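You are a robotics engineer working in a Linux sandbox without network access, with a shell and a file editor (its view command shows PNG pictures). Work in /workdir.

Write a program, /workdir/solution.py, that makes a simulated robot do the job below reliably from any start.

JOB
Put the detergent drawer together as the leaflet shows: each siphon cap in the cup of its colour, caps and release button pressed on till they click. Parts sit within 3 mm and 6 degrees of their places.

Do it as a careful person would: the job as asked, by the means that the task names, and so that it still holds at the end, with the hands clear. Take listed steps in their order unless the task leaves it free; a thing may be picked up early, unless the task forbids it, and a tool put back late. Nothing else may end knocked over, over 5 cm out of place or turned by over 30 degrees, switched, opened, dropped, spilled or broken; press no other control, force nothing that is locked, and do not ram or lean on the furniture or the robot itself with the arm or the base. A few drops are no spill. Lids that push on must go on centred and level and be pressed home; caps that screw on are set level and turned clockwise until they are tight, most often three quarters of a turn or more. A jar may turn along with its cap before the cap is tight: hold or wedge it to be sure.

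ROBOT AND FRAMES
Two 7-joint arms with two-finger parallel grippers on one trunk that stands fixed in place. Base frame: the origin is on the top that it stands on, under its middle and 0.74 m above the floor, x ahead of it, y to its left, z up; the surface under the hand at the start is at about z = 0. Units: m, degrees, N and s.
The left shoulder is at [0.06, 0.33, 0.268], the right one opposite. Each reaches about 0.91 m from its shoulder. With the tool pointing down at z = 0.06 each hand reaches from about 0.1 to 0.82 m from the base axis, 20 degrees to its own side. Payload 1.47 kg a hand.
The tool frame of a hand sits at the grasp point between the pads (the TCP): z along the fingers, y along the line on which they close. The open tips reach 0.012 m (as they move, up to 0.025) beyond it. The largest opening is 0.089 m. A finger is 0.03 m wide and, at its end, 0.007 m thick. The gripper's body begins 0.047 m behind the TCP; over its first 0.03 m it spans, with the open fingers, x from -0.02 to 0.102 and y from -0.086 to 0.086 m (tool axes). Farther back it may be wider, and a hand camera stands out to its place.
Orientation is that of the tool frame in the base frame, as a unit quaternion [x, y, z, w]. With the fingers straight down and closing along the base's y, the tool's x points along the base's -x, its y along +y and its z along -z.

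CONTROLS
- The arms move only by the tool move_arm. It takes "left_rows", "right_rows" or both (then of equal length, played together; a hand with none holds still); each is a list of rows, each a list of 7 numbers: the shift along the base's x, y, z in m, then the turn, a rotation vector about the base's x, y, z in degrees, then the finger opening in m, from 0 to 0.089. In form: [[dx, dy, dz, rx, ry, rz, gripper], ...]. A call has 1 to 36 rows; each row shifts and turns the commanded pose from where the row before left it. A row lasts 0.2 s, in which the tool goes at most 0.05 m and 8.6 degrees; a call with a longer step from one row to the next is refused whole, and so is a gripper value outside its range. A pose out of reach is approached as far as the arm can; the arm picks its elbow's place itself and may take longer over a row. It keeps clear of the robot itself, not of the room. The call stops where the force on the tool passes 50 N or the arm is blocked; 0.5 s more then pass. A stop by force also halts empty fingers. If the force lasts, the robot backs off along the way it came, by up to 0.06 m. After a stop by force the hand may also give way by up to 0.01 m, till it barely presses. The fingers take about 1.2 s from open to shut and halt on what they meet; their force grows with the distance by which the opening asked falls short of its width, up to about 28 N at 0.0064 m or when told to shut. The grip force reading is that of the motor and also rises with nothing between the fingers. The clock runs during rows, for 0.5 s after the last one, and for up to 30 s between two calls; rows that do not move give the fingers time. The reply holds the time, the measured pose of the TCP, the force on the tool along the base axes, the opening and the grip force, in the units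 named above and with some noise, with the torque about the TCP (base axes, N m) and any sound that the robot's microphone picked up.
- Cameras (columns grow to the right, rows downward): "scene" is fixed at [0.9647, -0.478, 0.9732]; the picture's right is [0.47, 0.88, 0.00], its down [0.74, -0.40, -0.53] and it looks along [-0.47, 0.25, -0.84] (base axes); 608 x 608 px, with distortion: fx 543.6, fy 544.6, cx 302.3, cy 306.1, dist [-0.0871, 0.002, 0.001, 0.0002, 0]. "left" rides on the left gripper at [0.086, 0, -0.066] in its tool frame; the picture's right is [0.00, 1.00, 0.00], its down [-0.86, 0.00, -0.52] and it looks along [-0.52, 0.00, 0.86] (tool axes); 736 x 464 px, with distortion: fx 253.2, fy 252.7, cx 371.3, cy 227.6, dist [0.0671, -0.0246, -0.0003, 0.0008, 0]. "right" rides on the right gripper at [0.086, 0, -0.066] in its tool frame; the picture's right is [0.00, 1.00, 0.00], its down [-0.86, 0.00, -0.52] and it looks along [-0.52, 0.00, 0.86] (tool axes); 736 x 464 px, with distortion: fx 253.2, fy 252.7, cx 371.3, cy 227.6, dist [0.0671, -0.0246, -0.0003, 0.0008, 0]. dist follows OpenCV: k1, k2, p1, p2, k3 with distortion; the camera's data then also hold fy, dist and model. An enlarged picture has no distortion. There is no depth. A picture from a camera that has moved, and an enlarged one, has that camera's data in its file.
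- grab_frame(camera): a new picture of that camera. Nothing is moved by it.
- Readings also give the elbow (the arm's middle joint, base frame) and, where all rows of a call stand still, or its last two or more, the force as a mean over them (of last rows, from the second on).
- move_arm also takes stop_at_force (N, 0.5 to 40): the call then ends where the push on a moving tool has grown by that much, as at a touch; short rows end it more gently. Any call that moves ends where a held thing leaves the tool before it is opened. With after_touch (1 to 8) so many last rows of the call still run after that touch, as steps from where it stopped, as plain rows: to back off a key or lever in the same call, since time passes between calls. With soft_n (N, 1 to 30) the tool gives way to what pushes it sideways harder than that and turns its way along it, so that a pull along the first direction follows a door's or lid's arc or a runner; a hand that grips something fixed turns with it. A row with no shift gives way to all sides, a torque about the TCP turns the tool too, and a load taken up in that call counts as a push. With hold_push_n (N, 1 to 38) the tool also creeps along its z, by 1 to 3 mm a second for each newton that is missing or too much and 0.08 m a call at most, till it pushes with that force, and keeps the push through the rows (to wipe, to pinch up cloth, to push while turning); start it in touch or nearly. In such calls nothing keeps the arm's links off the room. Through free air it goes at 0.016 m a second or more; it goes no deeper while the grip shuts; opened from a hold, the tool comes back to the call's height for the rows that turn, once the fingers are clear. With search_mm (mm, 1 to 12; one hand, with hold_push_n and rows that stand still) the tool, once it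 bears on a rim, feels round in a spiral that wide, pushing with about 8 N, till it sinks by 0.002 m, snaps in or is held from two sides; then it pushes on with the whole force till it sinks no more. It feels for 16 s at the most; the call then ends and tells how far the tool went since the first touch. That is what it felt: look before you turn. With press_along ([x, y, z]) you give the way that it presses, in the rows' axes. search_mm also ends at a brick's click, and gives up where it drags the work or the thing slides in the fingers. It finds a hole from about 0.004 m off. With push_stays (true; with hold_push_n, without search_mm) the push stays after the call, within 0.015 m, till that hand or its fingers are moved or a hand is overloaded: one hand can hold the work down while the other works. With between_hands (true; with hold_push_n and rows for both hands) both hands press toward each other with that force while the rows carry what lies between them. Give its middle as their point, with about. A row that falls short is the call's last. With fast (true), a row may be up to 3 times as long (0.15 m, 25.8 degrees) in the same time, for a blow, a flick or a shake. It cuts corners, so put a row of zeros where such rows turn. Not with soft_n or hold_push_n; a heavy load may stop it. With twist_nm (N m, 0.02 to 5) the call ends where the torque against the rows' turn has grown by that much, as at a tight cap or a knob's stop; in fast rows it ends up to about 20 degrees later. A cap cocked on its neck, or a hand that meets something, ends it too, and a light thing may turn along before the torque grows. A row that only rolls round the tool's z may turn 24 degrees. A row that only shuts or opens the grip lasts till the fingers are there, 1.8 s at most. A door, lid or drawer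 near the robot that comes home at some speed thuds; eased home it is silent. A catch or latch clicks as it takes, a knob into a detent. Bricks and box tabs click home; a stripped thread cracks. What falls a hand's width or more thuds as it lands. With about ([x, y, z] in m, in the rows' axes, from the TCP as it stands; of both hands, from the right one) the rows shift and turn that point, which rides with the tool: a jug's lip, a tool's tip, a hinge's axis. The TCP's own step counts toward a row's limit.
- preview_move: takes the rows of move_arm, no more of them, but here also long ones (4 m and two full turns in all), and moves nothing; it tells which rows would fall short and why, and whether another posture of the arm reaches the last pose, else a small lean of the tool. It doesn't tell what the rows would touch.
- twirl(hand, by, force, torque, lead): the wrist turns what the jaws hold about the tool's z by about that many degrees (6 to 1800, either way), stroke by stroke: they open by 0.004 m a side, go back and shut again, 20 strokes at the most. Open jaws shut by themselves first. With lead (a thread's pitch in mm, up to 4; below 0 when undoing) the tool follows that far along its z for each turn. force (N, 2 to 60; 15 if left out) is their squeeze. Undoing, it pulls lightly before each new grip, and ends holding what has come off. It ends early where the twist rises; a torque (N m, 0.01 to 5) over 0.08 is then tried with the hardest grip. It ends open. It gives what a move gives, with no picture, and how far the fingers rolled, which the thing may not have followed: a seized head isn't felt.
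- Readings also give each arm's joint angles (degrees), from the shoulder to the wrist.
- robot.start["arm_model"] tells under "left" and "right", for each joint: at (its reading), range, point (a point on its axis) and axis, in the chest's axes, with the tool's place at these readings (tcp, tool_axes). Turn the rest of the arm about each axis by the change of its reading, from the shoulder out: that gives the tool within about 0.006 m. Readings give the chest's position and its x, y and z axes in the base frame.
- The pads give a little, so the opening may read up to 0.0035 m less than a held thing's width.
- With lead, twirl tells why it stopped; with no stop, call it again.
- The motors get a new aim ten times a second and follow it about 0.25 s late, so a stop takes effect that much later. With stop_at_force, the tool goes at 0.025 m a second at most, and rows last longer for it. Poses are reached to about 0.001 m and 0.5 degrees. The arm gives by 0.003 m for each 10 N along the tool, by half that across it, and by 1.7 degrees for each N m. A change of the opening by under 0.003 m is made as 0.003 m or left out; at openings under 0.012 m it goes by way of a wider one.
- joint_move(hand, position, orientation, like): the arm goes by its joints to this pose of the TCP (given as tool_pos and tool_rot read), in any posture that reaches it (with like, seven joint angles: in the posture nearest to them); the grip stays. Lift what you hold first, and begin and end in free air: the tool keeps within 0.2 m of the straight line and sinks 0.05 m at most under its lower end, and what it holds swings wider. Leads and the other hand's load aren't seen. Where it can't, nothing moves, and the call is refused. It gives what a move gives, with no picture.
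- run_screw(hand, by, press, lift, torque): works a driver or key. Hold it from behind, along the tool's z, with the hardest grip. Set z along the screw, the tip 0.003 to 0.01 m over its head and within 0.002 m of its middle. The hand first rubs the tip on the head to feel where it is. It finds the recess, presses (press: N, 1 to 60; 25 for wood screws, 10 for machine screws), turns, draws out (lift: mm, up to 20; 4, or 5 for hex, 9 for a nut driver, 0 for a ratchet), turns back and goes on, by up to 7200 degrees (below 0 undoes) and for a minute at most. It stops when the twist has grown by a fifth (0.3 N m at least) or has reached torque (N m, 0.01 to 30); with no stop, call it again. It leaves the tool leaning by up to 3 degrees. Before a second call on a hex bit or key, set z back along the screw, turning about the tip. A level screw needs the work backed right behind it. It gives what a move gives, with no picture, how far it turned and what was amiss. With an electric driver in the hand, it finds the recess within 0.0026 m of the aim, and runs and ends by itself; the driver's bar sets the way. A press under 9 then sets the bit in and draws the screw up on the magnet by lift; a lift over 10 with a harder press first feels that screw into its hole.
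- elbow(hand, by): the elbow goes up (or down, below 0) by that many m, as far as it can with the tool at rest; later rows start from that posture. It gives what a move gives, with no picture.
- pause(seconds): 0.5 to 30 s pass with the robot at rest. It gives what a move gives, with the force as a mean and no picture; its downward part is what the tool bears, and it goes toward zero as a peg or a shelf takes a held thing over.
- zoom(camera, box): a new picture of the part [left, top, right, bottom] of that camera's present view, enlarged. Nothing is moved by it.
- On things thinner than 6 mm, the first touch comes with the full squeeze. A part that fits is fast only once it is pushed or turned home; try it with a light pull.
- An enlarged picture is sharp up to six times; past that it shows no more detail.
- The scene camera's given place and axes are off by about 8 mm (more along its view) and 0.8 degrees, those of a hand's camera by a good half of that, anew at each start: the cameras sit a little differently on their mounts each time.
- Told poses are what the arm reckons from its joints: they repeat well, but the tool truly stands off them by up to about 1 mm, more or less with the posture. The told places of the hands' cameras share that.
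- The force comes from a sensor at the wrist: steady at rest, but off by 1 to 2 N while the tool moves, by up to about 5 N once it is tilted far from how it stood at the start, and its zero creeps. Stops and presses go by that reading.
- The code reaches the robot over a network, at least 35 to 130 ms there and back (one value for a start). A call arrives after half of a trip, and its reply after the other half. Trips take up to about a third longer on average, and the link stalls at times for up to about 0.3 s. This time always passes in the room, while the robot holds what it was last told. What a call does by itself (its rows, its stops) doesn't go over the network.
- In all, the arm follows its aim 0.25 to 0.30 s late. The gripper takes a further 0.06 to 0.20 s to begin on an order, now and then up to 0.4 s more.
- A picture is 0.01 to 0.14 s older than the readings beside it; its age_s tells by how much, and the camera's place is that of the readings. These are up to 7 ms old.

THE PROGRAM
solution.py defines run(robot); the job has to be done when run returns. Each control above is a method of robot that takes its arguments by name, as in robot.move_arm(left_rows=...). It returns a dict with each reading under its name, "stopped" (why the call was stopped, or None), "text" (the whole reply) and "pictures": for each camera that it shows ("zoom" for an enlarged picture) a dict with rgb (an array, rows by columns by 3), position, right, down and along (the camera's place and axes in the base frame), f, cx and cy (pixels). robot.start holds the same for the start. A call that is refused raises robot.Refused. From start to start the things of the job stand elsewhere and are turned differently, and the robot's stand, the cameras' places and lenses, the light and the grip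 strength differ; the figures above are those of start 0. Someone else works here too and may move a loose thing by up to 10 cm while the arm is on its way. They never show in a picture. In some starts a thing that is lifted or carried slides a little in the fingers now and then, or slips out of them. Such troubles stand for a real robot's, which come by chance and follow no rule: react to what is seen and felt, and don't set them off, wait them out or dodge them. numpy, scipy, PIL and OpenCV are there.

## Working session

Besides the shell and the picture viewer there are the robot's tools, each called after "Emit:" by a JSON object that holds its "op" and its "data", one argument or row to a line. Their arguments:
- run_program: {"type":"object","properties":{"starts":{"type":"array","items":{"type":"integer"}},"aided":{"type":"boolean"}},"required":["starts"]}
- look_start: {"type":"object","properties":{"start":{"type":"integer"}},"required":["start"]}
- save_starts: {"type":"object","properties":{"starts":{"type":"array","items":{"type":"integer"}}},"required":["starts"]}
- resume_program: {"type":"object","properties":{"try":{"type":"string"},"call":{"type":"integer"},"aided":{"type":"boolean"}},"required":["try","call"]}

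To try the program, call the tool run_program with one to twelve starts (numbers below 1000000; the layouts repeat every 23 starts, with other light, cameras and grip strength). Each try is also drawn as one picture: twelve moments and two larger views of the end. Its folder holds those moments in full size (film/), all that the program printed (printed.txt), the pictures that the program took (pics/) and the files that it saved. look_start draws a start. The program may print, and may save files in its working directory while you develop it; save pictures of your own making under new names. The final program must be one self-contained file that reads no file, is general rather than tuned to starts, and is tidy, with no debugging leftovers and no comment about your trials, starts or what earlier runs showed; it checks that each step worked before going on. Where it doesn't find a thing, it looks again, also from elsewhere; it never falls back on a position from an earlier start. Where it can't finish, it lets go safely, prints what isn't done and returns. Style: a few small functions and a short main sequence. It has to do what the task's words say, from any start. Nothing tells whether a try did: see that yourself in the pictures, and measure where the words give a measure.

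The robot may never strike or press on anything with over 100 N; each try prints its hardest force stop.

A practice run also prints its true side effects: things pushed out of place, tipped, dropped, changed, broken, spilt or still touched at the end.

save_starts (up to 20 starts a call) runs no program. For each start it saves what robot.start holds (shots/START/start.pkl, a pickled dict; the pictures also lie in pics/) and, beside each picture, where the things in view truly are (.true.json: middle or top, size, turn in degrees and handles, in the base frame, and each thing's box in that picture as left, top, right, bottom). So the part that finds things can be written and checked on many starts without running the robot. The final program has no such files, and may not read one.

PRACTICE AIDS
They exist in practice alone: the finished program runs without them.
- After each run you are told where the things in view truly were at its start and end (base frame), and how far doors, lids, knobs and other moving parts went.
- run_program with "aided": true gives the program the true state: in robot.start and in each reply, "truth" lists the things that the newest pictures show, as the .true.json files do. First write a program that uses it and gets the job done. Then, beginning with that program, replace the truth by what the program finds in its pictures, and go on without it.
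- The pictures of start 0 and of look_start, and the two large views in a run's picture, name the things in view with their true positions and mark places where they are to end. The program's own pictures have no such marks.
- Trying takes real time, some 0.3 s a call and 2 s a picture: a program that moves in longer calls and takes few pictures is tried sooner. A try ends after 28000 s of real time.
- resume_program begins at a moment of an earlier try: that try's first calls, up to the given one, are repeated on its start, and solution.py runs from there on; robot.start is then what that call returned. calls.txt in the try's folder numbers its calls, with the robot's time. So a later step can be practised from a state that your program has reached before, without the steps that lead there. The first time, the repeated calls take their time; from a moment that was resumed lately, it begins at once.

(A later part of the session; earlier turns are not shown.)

```bash
cd /workdir; tmp/lg 018_start0 56 172 | grep -v "fit drawer\|IDENTIFY\|LOOK\|PICK_UP\|APPROACH" | cut -c1-175
```

```text
[56 89 291] fit divider q0.89 e394 c[369.3 -257.2 78.4] yaw19.8 z[-0.0, -0.0, 1.0] d[0.1 -0. 0.] r[-0.1 -0. -0.] ERR[-1.7 0.8 -0.6] yaw20.0 tilt0
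[57 91 295] mv r n1 d[-0.6 0.5 -0.5] r[-0.1 0. -0.1] o0.0 -> p [372.6 -261.4 117.7] F [-0.5 0.4 -0.4] w32.0 g27.7 
[57 91 295] LOWER 4
[58 92 303] mv r n6 d[0. 0. -8.] o0.0 saf=3 -> p [372.1 -261.9 109.7] F [0.2 0.5 -0.6] w32.0 g28.3 
[59 96 318] mv r n13 d[0. 0. -38.] o0.0 saf=5 -> p [372.8 -261.7 72.4] F [0.1 0.4 -0.7] w32.0 g28.0 
[59 96 318] -> 0.7000000000000028
[60 97 324] mv r n1 d[0. 0. 0.] o40.0 -> p [372.8 -261.6 72.3] F [0. 0.5 -0.3] w40.0 g0.2 
[61 99 328] mv r n4 d[0. 0. 45.] o40.0 -> p [372.1 -261.7 117.2] F [0. 0.7 -0.1] w40.0 g0.0 
[61 99 328] MISFIT divider
[63 99 332] fit divider q0.90 e404 c[369.3 -255.9 31.2] yaw19.8 z[0.0, -0.01, 1.0] d[0.6 0.9 -0.7] r[0.6 0.2 0.1] ERR[-1.7 1.1 -0.8] yaw20.0 tilt0
[63 99 332] -> 1.161736470919589
[63 99 332] FIT_PART flap
[64 102 340] joint_move r dq3.9 q[94 -53 -23 171 -21 61 80] -> p [119.1 -120.2 135.4] F [0.1 0.6 -0.1] w40.0 g0.1 
[65 102 343] rec flap q0.98 e147 c[118.3 -120.5 34.6] yaw100.8 z[-0.0, -0.0, 1.0] ERR[-0.7 0.5 -0.4] yaw-169.0 tilt0
[66 104 348] mv r n5 d[0.2 -1.2 -40.6] r[-0.2 -0.1 0.1] o32.0 -> p [119.6 -121.7 94.7] F [-0.2 0.3 0.4] w32.0 g0.0 
[67 104 349] fit flap q0.97 e137 c[118.2 -120.6 34.3] yaw100.9 z[-0.0, -0.0, 1.0] d[-0.1 -0. -0.3] r[0. 0.1 0.1] ERR[-0.8 0.4 -0.7] yaw-169.0 tilt0
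[68 107 354] mv r n6 d[-0.4 0.2 -23.2] r[-0. 0. 0.1] o32.0 saf=5 -> p [119.1 -121.6 71.1] F [-0.5 0.3 -0.2] w32.0 g0.1 
[69 108 358] mv r n1 d[0. 0. 0.] o0.0 -> p [119.1 -121.5 71.3] F [-0.4 0.1 0.1] w24.0 g27.7 
[70 110 367] mv r n6 d[0. 0. 83.] o0.0 -> p [118.1 -121.6 153.9] F [-0.1 0.5 -0.2] w24.0 g28.2 
[71 110 369] fit flap q0.93 e124 c[117. -121.2 117.] yaw100.8 z[0.01, 0.0, 1.0] d[0.1 -0.5 0.3] r[-0. 0.5 -0.1] ERR[-1. -0.2 -1.] yaw-169.0 tilt0
[71 110 369] INSERT flap
[72 112 379] joint_move r dq2.2 q[47 -40 -12 151 -17 59 28] -> p [340.2 -168.9 243.7] F [0. 0.4 -0.4] w24.0 g28.3 
[73 113 383] joint_move r dq2.2 q[47 -40 -12 151 -17 59 28] -> p [339.9 -168.8 243.5] F [0. 0.4 -0.4] w24.0 g27.9 
[74 114 389] joint_move r dq0.7 q[18 -35 0 161 0 54 -2] -> p [323.4 -243.1 153.9] F [-0.2 0.5 0.1] w24.0 g28.1 
[74 114 389] LINE_UP flap 46
[76 114 395] fit flap q0.89 e86 c[322.4 -242.4 117.2] yaw109.7 z[-0.0, 0.0, 1.0] d[-0.1 -0. 0.] r[-0. -0.2 0.] ERR[-1.6 -0.4 -0.8] yaw-160.0 tilt0
[77 116 401] mv r n3 d[-0.1 -0.3 -40.3] r[0.1 0.2 0.] o0.0 -> p [322.5 -242.9 113.5] F [0. 0.6 0.4] w24.0 g27.6 
[79 116 405] fit flap q0.91 e118 c[322. -242.5 77.1] yaw109.7 z[0.0, 0.0, 1.0] d[0.1 0. 0.1] r[-0. 0.2 0.] ERR[-1. -0.5 -0.9] yaw-160.0 tilt0
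[79 116 405] LOWER 4
[80 119 413] mv r n6 d[0. 0. -8.] o0.0 saf=3 -> p [322.9 -242.8 105.5] F [0. 0.5 0.] w24.0 g27.8 
[81 122 426] mv r n11 d[0. 0. -32.] o0.0 saf=5 -> p [322.9 -243. 74.2] F [0. 0.5 -0.3] w24.0 g27.8 
[81 122 426] -> 0.7000000000000028
[82 123 432] mv r n1 d[0. 0. 0.] o32.0 -> p [322.8 -243.1 74.2] F [-0.1 0.4 0.1] w32.0 g0.0 
[83 124 435] mv r n3 d[0. 0. 40.2] o32.0 -> p [322.8 -243. 114.3] F [0.2 0.5 -0.1] w32.0 g0.1 
[83 124 435] MISFIT flap
[85 124 438] fit flap q0.93 e107 c[322.2 -242.6 30.7] yaw109.5 z[0.0, -0.0, 1.0] d[-0.1 -0.1 -0.2] r[0.2 0.1 -0.2] ERR[-1.8 0.4 -0.3] yaw-161.0 tilt0
[85 124 438] -> 0.8525290936186742
[85 124 438] FIT_PART blue cup
[86 127 445] joint_move r dq1.3 q[34 -30 24 159 16 50 61] -> p [217.5 -84.5 135.3] F [0.5 0.2 0.1] w32.0 g0.2 
[87 127 448] rec blue cup q0.99 e526 c[227.7 -47.7 15.9] yaw-106.7 z[0.0, -0.0, 1.0] ERR[-1.3 0.3 -0.1] yaw-107.0 tilt0
[88 130 455] mv r n7 d[-0. -0.8 -69.9] r[0.1 -0. -0.2] o11.0 -> p [217.2 -86.2 65.7] F [0.4 0.2 0.3] w10.7 g0.1 
[89 130 457] fit blue cup q0.97 e523 c[227.5 -47.8 15.6] yaw-106.6 z[0.0, 0.0, 1.0] d[-0.3 -0.1 -0.4] r[-0.2 0. 0.1] ERR[-1.5 0.2 -0.4] yaw-107.0 tilt0
[90 132 462] mv r n6 d[0.5 0.5 -23.6] r[-0.2 -0. 0.3] o11.0 saf=5 -> p [218.4 -85.2 41.7] F [-0.3 0.6 -1.1] w10.7 g0.0 
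[91 134 467] mv r n1 d[0. 0. 0.] o0.0 -> p [218.2 -85.6 41.6] F [-0.2 0.5 -0.2] w2.7 g24.7 
[92 136 474] mv r n7 d[0. 0. 91.1] o0.0 -> p [218.3 -85.2 133.1] F [-0.4 0.3 -0.7] w2.7 g24.9 
[93 136 476] fit blue cup q0.90 e360 c[227.2 -47.7 107.2] yaw-106.3 z[0.0, -0.0, 1.0] d[-1. -0.3 0.] r[0.1 -0. 0.2] ERR[-0.8 0.3 -0.8] yaw-106.0 tilt0
[93 136 476] INSERT blue cup
[94 138 485] joint_move r dq0.9 q[7 -18 1 152 0 46 78] -> p [390.4 -281.8 131.9] F [0. 0.2 -0.6] w2.7 g25.5 
[94 138 485] LINE_UP blue cup 46
[96 138 492] fit blue cup q0.87 e351 c[424.5 -267.5 105.8] yaw-160.3 z[0.01, -0.0, 1.0] d[0. -0. 0.] r[0.1 0.3 0.1] ERR[-2.5 0.5 -0.2] yaw-161.0 tilt1
[97 141 499] mv r n3 d[-0. -0.4 -40.5] r[-0.2 -0.6 -0.] o0.0 -> p [390.9 -283.1 91.5] F [0.1 0.4 -0.7] w2.7 g25.2 
[99 141 503] fit blue cup q0.84 e322 c[424.7 -268.9 65.8] yaw-160.5 z[0.0, 0.0, 1.0] d[-0.1 -0.2 0.1] r[0. -0.2 -0.1] ERR[-2.3 0.1 -0.2] yaw-161.0 tilt0
[100 142 506] mv r n1 d[0. 0.9 0.] r[-0. -0. 0.1] o0.0 -> p [391.2 -282.1 91.3] F [0.1 0.4 -0.3] w2.7 g25.0 
[100 142 506] LOWER 4
[101 144 513] mv r n6 d[0. 0. -8.] o0.0 saf=3 -> p [390.7 -282. 83.4] F [-0.2 0.3 -0.3] w2.7 g24.5 
[102 147 525] mv r n13 d[0. 0. -38.1] o0.0 saf=5 -> p [391.1 -281.6 46.2] F [0.1 0.3 -0.4] w2.7 g25.2 
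[102 147 525] -> 0.8999999999999844
[103 148 529] mv r n1 d[0. 0. 0.] o10.7 -> p [390.9 -281.6 46.1] F [-0.1 0.6 -0.1] w10.7 g0.1 
[104 150 533] mv r n5 d[0. 0. 69.2] o10.7 -> p [391. -282.2 115.2] F [0. 0.2 -0.3] w10.7 g0.0 
[104 150 533] MISFIT blue cup
[106 150 536] fit blue cup q0.86 e294 c[425.3 -267.7 20.2] yaw-160.5 z[-0.0, 0.01, 1.0] d[0.6 0.3 0.3] r[-0.2 -0.2 -0.2] ERR[-1.7 0.3 0.2] yaw-161.0 tilt0
[106 150 536] -> 0.6658999899729542
[106 150 536] FIT_PART green cup
[107 153 543] joint_move r dq1.7 q[64 9 2 122 0 49 36] -> p [262.6 109.4 135.3] F [-0.2 0.2 -0.1] w10.7 g0.0 
[108 153 547] rec green cup q0.98 e427 c[268. 113. 15.9] yaw-150.4 z[0.0, 0.0, 1.0] ERR[-1. -0. -0.1] yaw-151.0 tilt0
[109 157 554] mv r n7 d[0.1 -0.3 -69.9] r[-0.2 0. 0.] o16.0 -> p [262.8 108.3 65.] F [-0.3 0.4 -0.1] w16.0 g0.1 
[110 157 556] fit green cup q0.98 e357 c[268. 113.3 15.7] yaw-150.4 z[0.0, 0.0, 1.0] d[0. 0.3 -0.2] r[-0. 0.1 0.1] ERR[-1. 0.3 -0.3] yaw-151.0 tilt0
[111 159 561] mv r n8 d[0.6 0.4 -30.] r[-0.1 0. 0.1] o16.0 saf=5 -> p [263.6 109.8 34.7] F [0.1 0.4 -0.2] w16.0 g0.0 
[112 161 566] mv r n1 d[0. 0. 0.] o0.0 -> p [263.7 110. 34.9] F [0. 0.3 -0.1] w8.0 g27.8 
[113 163 573] mv r n7 d[0. 0. 90.8] o0.0 -> p [263.9 109.8 125.9] F [0.3 0.5 -0.1] w8.0 g29.0 
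[114 163 575] fit green cup q0.90 e231 c[268.2 113.2 106.7] yaw-150.6 z[0.0, 0.0, 1.0] d[-0.2 -0.9 0.3] r[0.2 -0.1 -0.1] ERR[-0.8 0.2 -0.3] yaw-151.0 tilt0
[114 163 575] INSERT green cup
[115 165 585] joint_move r dq0.5 q[30 -28 -24 159 -15 47 -1] -> p [353.8 -292.9 125.] F [-0.3 0.5 -0.3] w8.0 g27.8 
[115 165 585] LINE_UP green cup 46
[117 165 590] fit green cup q0.95 e253 c[358.7 -290.6 106.1] yaw-160.2 z[-0.0, -0.0, 1.0] d[-0. 0. -0.1] r[0.2 -0.1 -0.1] ERR[-1.3 0.4 0.1] yaw-160.0 tilt0
[118 168 598] mv r n3 d[-0.2 -1.4 -40.1] r[-0.1 0.3 -0.2] o0.0 -> p [352.7 -296.3 85.] F [-0.4 0.3 -0.1] w8.0 g28.1 
[120 168 602] fit green cup q0.92 e243 c[357.6 -293.8 66.1] yaw-160.7 z[-0.0, -0.0, 1.0] d[0. 0. -0.1] r[0.1 -0.1 0.] ERR[-1.4 0.2 0.1] yaw-161.0 tilt0
[121 170 605] mv r n1 d[1.1 1.6 -0.1] r[-0.1 0.2 0.4] o0.0 -> p [353.5 -294.2 84.8] F [-0.4 0.2 -0.1] w8.0 g27.6 
[121 170 605] LOWER 4
[122 171 612] mv r n6 d[0. 0. -8.] o0.0 saf=3 -> p [353.4 -294.4 77.3] F [0. 0.5 0.1] w8.0 g27.8 
[123 175 623] mv r n13 d[0. 0. -38.5] o0.0 saf=5 -> p [353.8 -294.3 38.8] F [-0.1 0.5 0.8] w8.0 g28.0 
[123 175 623] -> 7.105427357601002e-15
[124 176 629] mv r n1 d[0. 0. 0.] o16.0 -> p [353.7 -294.3 38.8] F [-0.2 0.6 -0.4] w15.5 g0.0 
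[125 178 633] mv r n6 d[0. 0. 76.8] o16.0 -> p [353.5 -294.4 115.1] F [-0.3 0.8 -0.1] w15.5 g0.1 
[125 178 633] MISFIT green cup
[127 178 637] fit green cup q0.96 e351 c[359.2 -291.1 21.3] yaw-160.0 z[-0.01, -0.01, 1.0] d[0.6 1.1 1.4] r[0.3 -1. 0.3] ERR[-0.8 0.9 1.3] yaw-160.0 tilt0
[127 178 637] -> 2.584887028106668
[127 178 637] PRESS 10
[127 178 637] PRINT green cup: no way to press the green cup
[127 178 637] RECOVER green cup
[128 180 641] mv r n1 d[0. 0. 0.] o23.5 -> p [353.7 -294.4 114.9] F [-0.2 0.7 -0.3] w23.5 g0.0 
[129 180 643] rec green cup q0.73 e176 c[357. -293. 15.] yaw19.9 z[-0.01, -0.0, 1.0] ERR[-3. -1. -5.] yaw-160.0 tilt0
[130 184 652] joint_move r dq1.0 q[-25 -27 19 154 -71 -1 52] -> p [514.5 -314.7 265.5] F [0.3 -0.4 -0.3] w23.5 g0.0 
[131 186 657] joint_move r dq0.5 q[-78 -29 61 148 -128 -47 106] -> p [357.2 -294.4 135.6] F [0.5 0.3 -0.5] w23.5 g0.0 
[132 186 661] rec green cup q0.96 e115 c[358.7 -292.1 16.7] yaw109.7 z[-0.01, -0.0, -1.0] ERR[-1.3 -0.1 -3.3] yaw-160.0 tilt0
[132 186 661] FACE [358.7 -292.1 16.7] 110 110.0
[133 190 670] joint_move r dq2.8 q[-35 -26 30 153 -67 0 13] -> p [521.6 -325.9 252.8] F [-0.2 0.6 -0.4] w23.5 g0.1 
[134 192 677] joint_move r dq0.2 q[7 -24 0 159 0 46 -83] -> p [360. -292.3 126.9] F [0. 0.1 -0.1] w23.5 g0.1 
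[135 192 680] rec green cup q0.85 e230 c[358.8 -292.3 18.9] yaw20.2 z[-0.01, 0.0, 1.0] ERR[-1.2 -0.3 -1.1] yaw-160.0 tilt0
[136 198 693] joint_move r dq0.9 q[-22 -37 30 162 22 52 59] -> p [335. -302.1 135.2] F [-0.6 0.4 -0.3] w23.5 g0.1 
[137 198 698] rec green cup q0.68 e128 c[357.2 -290.1 16.8] yaw-160.3 z[0.01, -0.01, 1.0] ERR[-2.8 1.9 -3.2] yaw-160.0 tilt0
[138 202 706] joint_move r dq0.5 q[7 -27 -1 159 0 48 -13] -> p [352.5 -293.4 135.4] F [-0.2 0.4 -0.1] w23.5 g0.0 
[139 202 709] rec green cup q0.85 e276 c[357.4 -292.3 18.] yaw-160.1 z[0.01, 0.0, 1.0] ERR[-2.6 -0.3 -2.] yaw-160.0 tilt0
[140 205 717] mv r n7 d[0. -2.1 -67.6] r[-0.7 0.6 0.1] o16.0 -> p [351.7 -295.6 67.8] F [-0.3 0.8 -0.1] w15.5 g0.0 
[141 205 719] fit green cup q0.80 e178 c[357.6 -292.3 18.7] yaw-160.1 z[0.01, 0.0, 1.0] d[0.2 -0. 0.7] r[0.1 0. -0.] ERR[-2.4 -0.3 -1.3] yaw-160.0 tilt0
[142 207 725] mv r n7 d[1. -0.1 -25.9] r[-0.1 0. 0.1] o16.0 saf=5 -> p [352.8 -295.7 41.3] F [-0.3 0.4 0.] w15.5 g0.0 
[143 209 730] mv r n1 d[0. 0. 0.] o0.0 -> p [352.8 -295.7 41.4] F [-0.2 0.5 -0.1] w8.0 g27.7 
[144 211 739] mv r n7 d[0. 0. 88.4] o0.0 -> p [353.2 -296. 130.4] F [0.2 0.3 -0.8] w8.0 g28.2 
[145 211 741] fit green cup q0.96 e288 c[359. -292.9 108.8] yaw-159.6 z[0.0, -0.0, 1.0] d[0.5 -0.2 1.6] r[0.4 -0.6 0.6] ERR[-1. 0.1 -0.2] yaw-160.0 tilt0
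[145 211 741] INSERT green cup
[145 211 741] LINE_UP green cup 46
[147 211 747] fit green cup q0.95 e279 c[358.8 -293. 108.3] yaw-159.5 z[0.0, 0.0, 1.0] d[0. -0. -0.] r[-0.1 -0.1 0.1] ERR[-1.2 -0. -0.7] yaw-160.0 tilt0
[148 213 751] mv r n3 d[-0.1 0.9 -42.4] r[0. 0.1 -0.7] o0.0 -> p [353.2 -295.1 87.8] F [-0.3 0.4 -0.6] w8.0 g27.4 
[150 213 754] fit green cup q0.89 e254 c[358.6 -292.6 65.9] yaw-159.9 z[0.0, 0.0, 1.0] d[0. -0. -0.1] r[-0. -0.1 0.1] ERR[-1.4 -0.6 -1.1] yaw-160.0 tilt0
[151 214 758] mv r n1 d[0.3 -0. -0.1] r[0.1 0.2 -0.3] o0.0 -> p [353.1 -295.2 87.8] F [-0.3 0.4 -0.3] w8.0 g27.9 
[151 214 758] LOWER 4
[152 216 763] mv r n6 d[0. 0. -8.] o0.0 saf=3 -> p [353.4 -294.8 79.3] F [-0.3 0.4 -0.7] w8.0 g27.5 
[153 220 774] mv r n13 d[0. 0. -37.5] o0.0 saf=5 -> p [353.1 -294.6 42.4] F [-0.2 0.5 -0.3] w8.0 g27.1 
[153 220 774] -> 0.6000000000000014
[154 221 777] mv r n1 d[0. 0. 0.] o16.0 -> p [353.1 -294.6 42.2] F [-0.2 0.5 0.] w15.5 g0.1 
[155 222 782] mv r n6 d[0. 0. 73.7] o16.0 -> p [353.3 -294.8 115.6] F [-0.2 0.1 -0.2] w15.5 g0.1 
[155 222 782] MISFIT green cup
[157 222 785] fit green cup q0.92 e316 c[358.1 -291.8 19.1] yaw-160.7 z[0.01, -0.01, 1.0] d[-0.7 0.9 -0.7] r[0.4 0.5 -0.5] ERR[-1.9 0.2 -0.9] yaw-160.0 tilt0
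[157 222 785] -> 1.6040821499010502
[157 222 785] FIT_PART blue cap
[158 228 797] joint_move r dq2.6 q[-29 65 11 38 23 108 -131] -> p [641.8 -455.6 134.] F [-0.5 0.5 -0.5] w15.5 g0.1 
[159 228 799] rec blue cap q0.98 e129 c[636.3 -439.6 9.1] yaw111.3 z[0.35, -0.94, 0.0] ERR[-0.7 0.4 1.1] yaw111.0 tilt90
[160 231 804] mv r n9 d[1.4 -0.6 -80.3] r[0.2 -0.1 0.4] o24.0 -> p [644.1 -455.9 54.6] F [-0.4 -0.1 0.] w23.5 g0.1 
[161 231 805] fit blue cap q0.95 e119 c[635.9 -439.8 8.8] yaw-69.1 z[0.35, -0.94, 0.0] d[-0.4 -0.2 -0.3] ERR[-1.1 0.2 0.8] yaw111.0 tilt90
[162 233 809] mv r n6 d[-0.7 -0.2 -22.7] r[-0.3 0.1 -0.2] o24.0 saf=5 -> p [643.6 -456.2 31.3] F [-0.1 0.3 0.1] w23.5 g0.0 
[163 235 813] mv r n1 d[0. 0. 0.] o0.0 -> p [643.8 -456.2 31.5] F [0.2 0.3 0.3] w16.0 g27.8 
[164 237 820] mv r n8 d[0. 0. 111.6] o0.0 -> p [643.6 -455.7 143.6] F [-0.3 0.4 -0.3] w16.0 g27.9 
[165 237 822] fit blue cap q0.96 e95 c[636.5 -439.1 120.4] yaw-79.9 z[0.38, -0.93, 0.01] d[0.4 0.7 -1.] r[-0.2 -0.1 1.4] ERR[-0.5 -0.1 0.4] yaw23.0 tilt90
[165 237 822] SET_DOWN
[166 240 830] joint_move r dq1.0 q[-21 47 9 50 1 106 -85] -> p [614.5 -474.1 209.7] F [-0.1 0.7 0.1] w16.0 g27.7 
[167 242 835] joint_move r dq0.4 q[14 30 -1 97 -32 86 -35] -> p [537.7 -354.9 129.4] F [0.2 0.4 0.3] w16.0 g27.9 
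[168 242 837] fit blue cap q0.00 e-inf c[525.7 -374.2 112.1] yaw-120.1 z[-0.0, -0.0, 1.0] d[0. 0. 0.] ERR[-1.3 0.8 0.1] yaw60.0 tilt1
[168 242 837] fit blue cap q0.00 e-inf c[525.7 -374.2 112.1] yaw-120.1 z[-0.0, -0.0, 1.0] d[0. 0. 0.] ERR[-1.3 0.8 0.1] yaw60.0 tilt1
[168 242 837] fit blue cap q0.00 e-inf c[525.7 -374.2 112.1] yaw-120.1 z[-0.0, -0.0, 1.0] d[0. 0. 0.] ERR[-1.3 0.8 0.1] yaw60.0 tilt1
[168 242 837] PRINT blue cap: the blue cap is not seen in the fingers
[168 242 837] RECOVER blue cap
[169 243 839] mv r n1 d[0. 0. 8.3] o0.0 -> p [536.9 -354.9 137.3] F [0.4 0.3 0.] w16.0 g27.8 
[169 243 839] SET_DOWN
[170 243 842] fit blue cap q0.00 e-inf c[525.3 -374.5 119.8] yaw-120.1 z[0.0, -0.0, 1.0] d[0. 0. 0.] ERR[-0.7 0.5 -0.2] yaw60.0 tilt1
[170 243 842] fit blue cap q0.00 e-inf c[525.3 -374.5 119.8] yaw-120.1 z[0.0, -0.0, 1.0] d[0. 0. 0.] ERR[-0.7 0.5 -0.2] yaw60.0 tilt1
[170 243 842] fit blue cap q0.00 e-inf c[525.3 -374.5 119.8] yaw-120.1 z[0.0, -0.0, 1.0] d[0. 0. 0.] ERR[-0.7 0.5 -0.2] yaw60.0 tilt1
[170 243 842] PRINT blue cap: the blue cap is not seen in the fingers
[170 243 842] RECOVER blue cap
[170 243 842] SET_DOWN
[171 243 845] fit blue cap q0.00 e-inf c[525.3 -374.5 119.8] yaw-120.1 z[0.0, -0.0, 1.0] d[0. 0. 0.] ERR[-0.7 0.5 -0.2] yaw60.0 tilt1
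[171 243 845] fit blue cap q0.00 e-inf c[525.3 -374.5 119.8] yaw-120.1 z[0.0, -0.0, 1.0] d[0. 0. 0.] ERR[-0.7 0.5 -0.2] yaw60.0 tilt1
[171 243 845] fit blue cap q0.00 e-inf c[525.3 -374.5 119.8] yaw-120.1 z[0.0, -0.0, 1.0] d[0. 0. 0.] ERR[-0.7 0.5 -0.2] yaw60.0 tilt1
[171 243 845] PRINT blue cap: the blue cap is not seen in the fingers
[171 243 845] RECOVER blue cap
[171 243 845] SET_DOWN
[172 243 848] fit blue cap q0.00 e-inf c[525.3 -374.5 119.8] yaw-120.1 z[0.0, -0.0, 1.0] d[0. 0. 0.] ERR[-0.7 0.5 -0.2] yaw60.0 tilt1
[172 243 848] fit blue cap q0.00 e-inf c[525.3 -374.5 119.8] yaw-120.1 z[0.0, -0.0, 1.0] d[0. 0. 0.] ERR[-0.7 0.5 -0.2] yaw60.0 tilt1
[172 243 848] fit blue cap q0.00 e-inf c[525.3 -374.5 119.8] yaw-120.1 z[0.0, -0.0, 1.0] d[0. 0. 0.] ERR[-0.7 0.5 -0.2] yaw60.0 tilt1
[172 243 848] PRINT blue cap: the blue cap is not seen in the fingers
[172 243 848] RECOVER blue cap
[172 243 848] SET_DOWN
```

```bash
cd /workdir && wc -l src/*.py && cat src/a_base.py
```

```text
  287 src/a_base.py
  272 src/b_robot.py
  274 src/c_vision.py
  266 src/d_scene.py
  174 src/e_plan.py
  213 src/f_job.py
   89 src/tail.py
 1575 total
"""Puts the detergent drawer together as its leaflet shows. Lengths are in mm, angles in degrees.

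Each part is found by fitting a model of its edges to the hand camera's pictures. A grasp is planned that suits
both where the part lies and where it belongs, with a set-down between if need be. The part is lined up in the
hand against the drawer, lowered by feel, and checked by sight.
"""
import contextlib
import itertools
import time
from collections import namedtuple

import cv2
import numpy as np
from scipy.optimize import least_squares
from scipy.spatial import ConvexHull
from scipy.spatial.transform import Rotation

# ---------------------------------------------------------------- geometry

X, Y, Z = np.eye(3)
CORNERS = np.array(list(itertools.product((-1, 1), repeat=3)))
inv = np.linalg.inv
chance = np.random.default_rng(0)


class Setback(Exception):
    """A step did not work."""


def norm(v):
    return np.sqrt((v * v).sum(-1))


def unit(v):
    return v / np.maximum(norm(v), 1e-9)[..., None]


def pose(place=(0, 0, 0), turn=(0, 0, 0)):
    """4 x 4 matrices from places and rotation vectors."""
    place, turn = np.broadcast_arrays(np.asarray(place, float), np.asarray(turn, float))
    T = np.zeros(place.shape[:-1] + (4, 4))
    T[..., :3, :3] = Rotation.from_rotvec(np.radians(turn).reshape(-1, 3)).as_matrix().reshape(place.shape + (3,))
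    T[..., :3, 3], T[..., 3, 3] = place, 1
    return T


def spins(step, axis=Z):
    return pose(turn=np.arange(0, 360, step)[:, None] * axis)


def raised(T, height):
    return pose(np.multiply.outer(height, Z)) @ T


def carry(T, points):
    return points @ T[..., :3, :3].swapaxes(-1, -2) + T[..., None, :3, 3]


def difference(A, B):
    """The shift and the turn, in the base's axes, that take pose A to pose B."""
    R = B[..., :3, :3] @ A[..., :3, :3].swapaxes(-1, -2)
    turn = np.degrees(Rotation.from_matrix(R.reshape(-1, 3, 3)).as_rotvec()).reshape(R.shape[:-1])
    return B[..., :3, 3] - A[..., :3, 3], turn


def moved(T, shift, turn, about):
    """Pose T turned about a point and shifted, in the base's axes."""
    return pose(about + shift, turn) @ pose(-about) @ T


def as_boxes(rows):
    """Rows of (x0, x1, y0, y1, z0, z1) as rows of (middle, half size)."""
    ends = np.array([row[:6] for row in rows], float).reshape(-1, 3, 2)
    return np.stack([ends.mean(2), np.ptp(ends, axis=2) / 2], 1)


def corners(boxes):
    return (boxes[:, :1] + boxes[:, 1:] * CORNERS).reshape(-1, 3)


def bounds(points):
    return as_boxes([np.c_[points.min(0), points.max(0)].ravel()])


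def box_gap(boxes, T, others):
    """How far the boxes, placed by each pose T, stay from the other boxes at least."""
    own = T[:, :3, :3].swapaxes(1, 2)
    crossed = unit(np.cross(own[:, :, None], np.eye(3)).reshape(-1, 9, 3) + 1e-6)
    axes = np.concatenate([own, np.broadcast_to(np.eye(3), own.shape), crossed], 1).swapaxes(1, 2)
    apart = abs((carry(T, boxes[:, 0]) @ axes)[:, :, None] - (others[:, 0] @ axes)[:, None])
    return (apart - (boxes[:, 1] @ abs(own @ axes))[:, :, None] - (others[:, 1] @ abs(axes))[:, None]).max(3).min((1, 2))


def ball_gap(points, radii, boxes):
    """How far each set of balls stays from the boxes."""
    return np.min([(norm(np.maximum(abs(points - middle) - half, 0)) - radii).min(-1) for middle, half in boxes], 0)


def hidden(points, eye, boxes):
    """Which points have one of the boxes between them and the eye."""
    slope = 1 / (eye - points + 1e-9)[:, None]
    middle, half = (boxes[:, 0] - points[:, None]) * slope, (boxes[:, 1] - .45) * abs(slope)
    enter, leave = (middle - half).max(2), (middle + half).min(2)
    return (enter < leave) & (leave > 0) & (enter < 1)


# ---------------------------------------------------------------- the things

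def box_edges(boxes, bevels):
    """Points along the boxes' edges, as rows of (point, stretch of edge, normal, normal, radius, box number)."""
    for number, ((middle, half), bevel) in enumerate(zip(boxes, bevels)):
        for axis, i, j in itertools.product(range(3), (-1, 1), (-1, 1)):
            along, u, v = np.roll(np.eye(3), -axis, 0)
            count = int(np.clip(half[axis] / 2, 1, 25))
            for t in (np.arange(count) + .5) / count * 2 - 1:
                point = middle + (half - bevel) * (t * along + i * u + j * v)
                beside = point + (bevel + .4 * np.array([[1, -1], [-1, 1], [1, 1]])) @ [i * u, j * v]
                if not (abs(beside[:, None] - boxes[:, 0]) < boxes[:, 1]).all(2).any():
                    yield [*point, *along * 2 * half / count, *i * u, *j * v, bevel, number]


def round_edges(x, y, outline):
    """The same for the rims and flanks of a turned shape, whose outline is a list of (radius, z)."""
    steps = unit(np.diff(outline, axis=0))
    for (radius, z), before, after in zip(outline[1:], steps, steps[1:]):
        if before[0] * after[1] > before[1] * after[0]:
            for out in spins(15)[:, :3, 0]:
                yield [*[x, y, z] + radius * out, *np.cross(Z, out) * radius / 3, *before[1] * out - before[0] * Z,
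                       *after[1] * out - after[0] * Z, 0, -1]
    for (radius, low), (upper, high) in zip(outline, outline[1:]):
        if radius == upper:
            for z, i, j in itertools.product(np.arange(low + 1.5, high, 3), (-1, 1), (-1, 1)):
                yield [x, y, z, *3 * Z, *i * X, *j * Y, radius, -2]


class Thing:
    """A shape of bevelled boxes and turned pieces. T is its pose when last seen; its riders move with it."""

    def __init__(self, name, colour, boxes=(), rounds=(), symmetry=360):
        self.name, self.colour = name, colour
        self.T, self.known, self.riders = None, False, []
        self.twins = spins(symmetry)
        shafts = [(x, y, r, low, top) for x, y, outline in rounds
                  for (r, low), (upper, _), (_, top) in zip(outline, outline[1:], outline[2:]) if r == upper and top > low]
        self.boxes, self.cores = (as_boxes([*boxes, *[(x - k * r, x + k * r, y - k * r, y + k * r, low, top)
                                                      for x, y, r, low, top in shafts]]) for k in (1, .7))
        self.solids = [corners(box[None]) for box in self.boxes[:len(boxes)]]
        self.solids += [np.vstack([r * spins(30)[:, :3, 0] + [x, y, z] for z in (low, high)]) for x, y, r, low, high in shafts]
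        self.edges = np.array([*box_edges(self.boxes[:len(boxes)], [box[6] for box in boxes]),
                               *[row for shape in rounds for row in round_edges(*shape)]])
        self.outer = bounds(corners(self.boxes))
        self.middle, self.radius = self.outer[0, 0], norm(self.outer[0, 1])
        self.rests = self.stable_rests()

    def stable_rests(self):
        """The different poses in which the thing can stay on a table, upright first."""
        weight = np.average(self.boxes[:, 0], 0, self.boxes[:, 1].prod(1))
        planes = ConvexHull(corners(self.boxes)).equations
        rests = []
        for *down, offset in sorted(planes.tolist(), key=lambda plane: (round(plane[2], 3), plane[0])):
            rest = pose(-offset * Z, np.degrees(Rotation.align_vectors([-Z], [down])[0].as_rotvec()))
            height = carry(rest, weight)[0, 2]
            foot = weight + height * (np.array(down) + .13 * spins(45)[:, :3, 0] @ rest[:3, :3])
            known = any((self.twins[:, :3, :3] @ down @ -other[2, :3]).max() > .999 for other in rests)
            if (foot @ planes[:, :3].T + planes[:, 3]).max() < .01 and not known:
                rests.append(rest)
        return rests

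    def centre(self, T=None):
        return carry(self.T if T is None else T, self.middle)[..., 0, :]

    def seen_at(self, T):
        for rider in self.riders:
            rider.T = self.twin(T, self.T) @ inv(self.T) @ rider.T
        self.T, self.known = self.twin(T, self.T) if self.riders else T, True

    def twin(self, T, near):
        """Of the poses that are the same as T by symmetry, the one most like near."""
        options = T @ self.twins
        return options[(options[:, :3, :3] * near[:3, :3]).sum((1, 2)).argmax()]

    def apart(self, A, B):
        """How far the thing's corners lie apart in two poses."""
        return norm(carry(A - self.twin(B, A), corners(self.outer))).max()

    def edges_seen(self, eye):
        """The edge points that show from the eye (own frame), their tangents and normals, and which are outline."""
        points, tangents, first, second = self.edges[:, :12].reshape(-1, 4, 3).swapaxes(0, 1)
        radius, number = self.edges[:, 12:].T
        rays = unit(points - eye)
        facing = (first * rays).sum(1), (second * rays).sum(1)
        outline = facing[0] * facing[1] < 0
        across = unit(np.cross(tangents, rays))
        across *= np.sign((across * (first + second)).sum(1))[:, None]
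        normals = np.where(outline[:, None], across, unit(first + second))
        points = points + radius[:, None] * normals
        shown = outline | (np.maximum(*facing) < -.1) & (number > -2) & (radius < 2)
        shown &= ~(hidden(points + .2 * normals, eye, self.cores) & (number[:, None] != np.arange(len(self.cores)))).any(1)
        return points[shown], tangents[shown], normals[shown], outline[shown]


class Part(Thing):
    """A thing to be fitted.

    seat is its place in the frame of its host, entry how high over the seat it first meets the host, and drop how
    high over the seat it may be let go. Each handle is a closing axis and a box by which it can be held.
    """

    def __init__(self, name, colour, host, seat, entry, drop, handles, clicks=False, **shape):
        super().__init__(name, colour, **shape)
        self.host, self.seat, self.entry, self.drop, self.handles, self.clicks = host, seat, entry, drop, handles, clicks
        self.stands = list(self.rests)

    def home(self):
        return self.host.T @ self.seat


def tray(x, y, height, floor):
    return [(-x, 3 - x, -y, y, 0, height, .5), (x - 3, x, -y, y, 0, height, .5), (3 - x, x - 3, -y, 3 - y, 0, height, .5),
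            (3 - x, x - 3, y - 3, y, 0, height, .5), (3 - x, x - 3, 3 - y, y - 3, 0, floor, .5)]


def post(radius, low, high):
    return [(radius, low), (radius, high - 1), (radius - 1, high)]


def make_drawer():
    boxes = tray(100, 60, 46, 4) + [(x - 1.5, x + 1.5, 9, 57, 4, 16, .5) for x in (54, -6, -90)]
    for s in (-1, 1):
        boxes += [(91 * end, 97 * end, 2.4 * s, 5.4 * s, 4, 46, .5) for end in (-1, 1)]
        boxes += [(40 + 2.4 * s, 40 + 5.4 * s, -57, -51, 4, 46, .5), (40 + 2.4 * s, 40 + 5.4 * s, -51, -8, 4, 14, .5),
                  (-104, -100, 36 * s - 3, 36 * s + 3, 0, 42, .5), (-107, -104, 36 * s - 7, 36 * s + 7, 0, 42, .5)]
    drawer = Thing('drawer', 'white', boxes, [(76, 31, post(9, 4, 30) + post(4, 30, 43) + [(0, 43)])])
    del drawer.rests[1:]
    return drawer


def make_block():
    rails = [(-60, 60, y + 2.4 * s, y + 9 * s, 8, 20, .5) for y in (-22, 22) for s in (-1, 1)]
    return Thing('block', 'table', [(-75, 75, -36, 36, 0, 8, .5), *rails], symmetry=180)


def make_plate(name, colour, drawer, seat, x, height, tab, top):
    boxes = [(-x, x, -2, 2, 0, height, .5), (-tab, tab, -2, 2, height, top, .5)]
    part = Part(name, colour, drawer, seat, 42, 12, [(0, boxes[1])], boxes=boxes, symmetry=180)
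    part.rests.insert(0, pose(8 * Z))
    return part


def make_cup(name, colour, drawer, seat, x, stem):
    handles = [(0, (s * x, s * (x - 3), -16, 16, 14, 32)) for s in (-1, 1)] + [(1, (stem - 4, stem + 4, -4, 4, 8, 25))]
    shape = dict(boxes=tray(x, 26.5, 32, 3), rounds=[(stem, 0, post(4, 3, 26) + [(0, 26)])])
    return Part(name, colour, drawer, seat, 42, 9, handles, **shape)


def make_cap(name, colour, host, seat, radius, length, entry):
    outline = [(4.3, 3), (4.3, .9), (5.2, 0), (radius, 0), (radius, length - 1.5), (radius - 1.5, length), (0, length)]
    handles = [(1, (-4, 4, -radius, radius, length - 20, length - 1.5))]
    return Part(name, colour, host, seat, entry, 9, handles, clicks=True, rounds=[(0, 0, outline)], symmetry=1)


def make_cover(drawer):
    boxes = [(-70, 70, -26.5, 26.5, 0, 4, 0), (1, 7, -18, 18, 4, 18, 1.3)]
    holes = [(x, 0, [(r + 1, 4), (r, 4), (r, 3)]) for x, r in ((-54, 8.7), (-22, 14.8), (28, 11.8), (55, 8.7))]
    return Part('cover', 'white', drawer, pose([-18, 29.5, 36]), 15, 6, [(0, boxes[1])], boxes=boxes, rounds=holes)


def make_front(drawer):
    boxes = [(-12, 0, -70, 70, 0, 58, 2.5), (-19, -12, -40, 40, 42, 50, 1)]
    for y in (-36, 36):
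        boxes += [(0, 7, y + 3.6 * s, y + 10.4 * s, 0, 42, 0) for s in (-1, 1)] + [(0, 7, y - 10.4, y + 10.4, 42, 45, 0)]
    handles = [(0, (-19, 0, -16, 16, 42, 50))] + [(0, (-12, 0, y - 16, y + 16, 40, 56)) for y in (-52, 0, 52)]
    return Part('front', 'white', drawer, pose([-107.4, 0, 0]), 42, 8, handles, boxes=boxes)


def make_parts(drawer):
    """The parts in the leaflet's order."""
    blue = make_cup('blue cup', 'blue', drawer, pose([-48, 29.5, 4]), 40, -24)
    green = make_cup('green cup', 'green', drawer, pose([24, 29.5, 4]), 28, 13)
    return [make_plate('divider', 'white', drawer, pose([0, 0, 4]), 96.5, 42, 16, 56),
            make_plate('flap', 'orange', drawer, pose([40, -29.5, 4], 90 * Z), 27, 38, 12, 54),
            blue, green,
            make_cap('blue cap', 'blue', blue, pose([-24, 0, 3]), 8, 44, 23),
            make_cap('green cap', 'green', green, pose([13, 0, 3]), 8, 44, 23),
            make_cover(drawer),
            make_cap('button', 'red', drawer, pose([76, 31, 30]), 9, 26, 13),
            make_front(drawer)]
```

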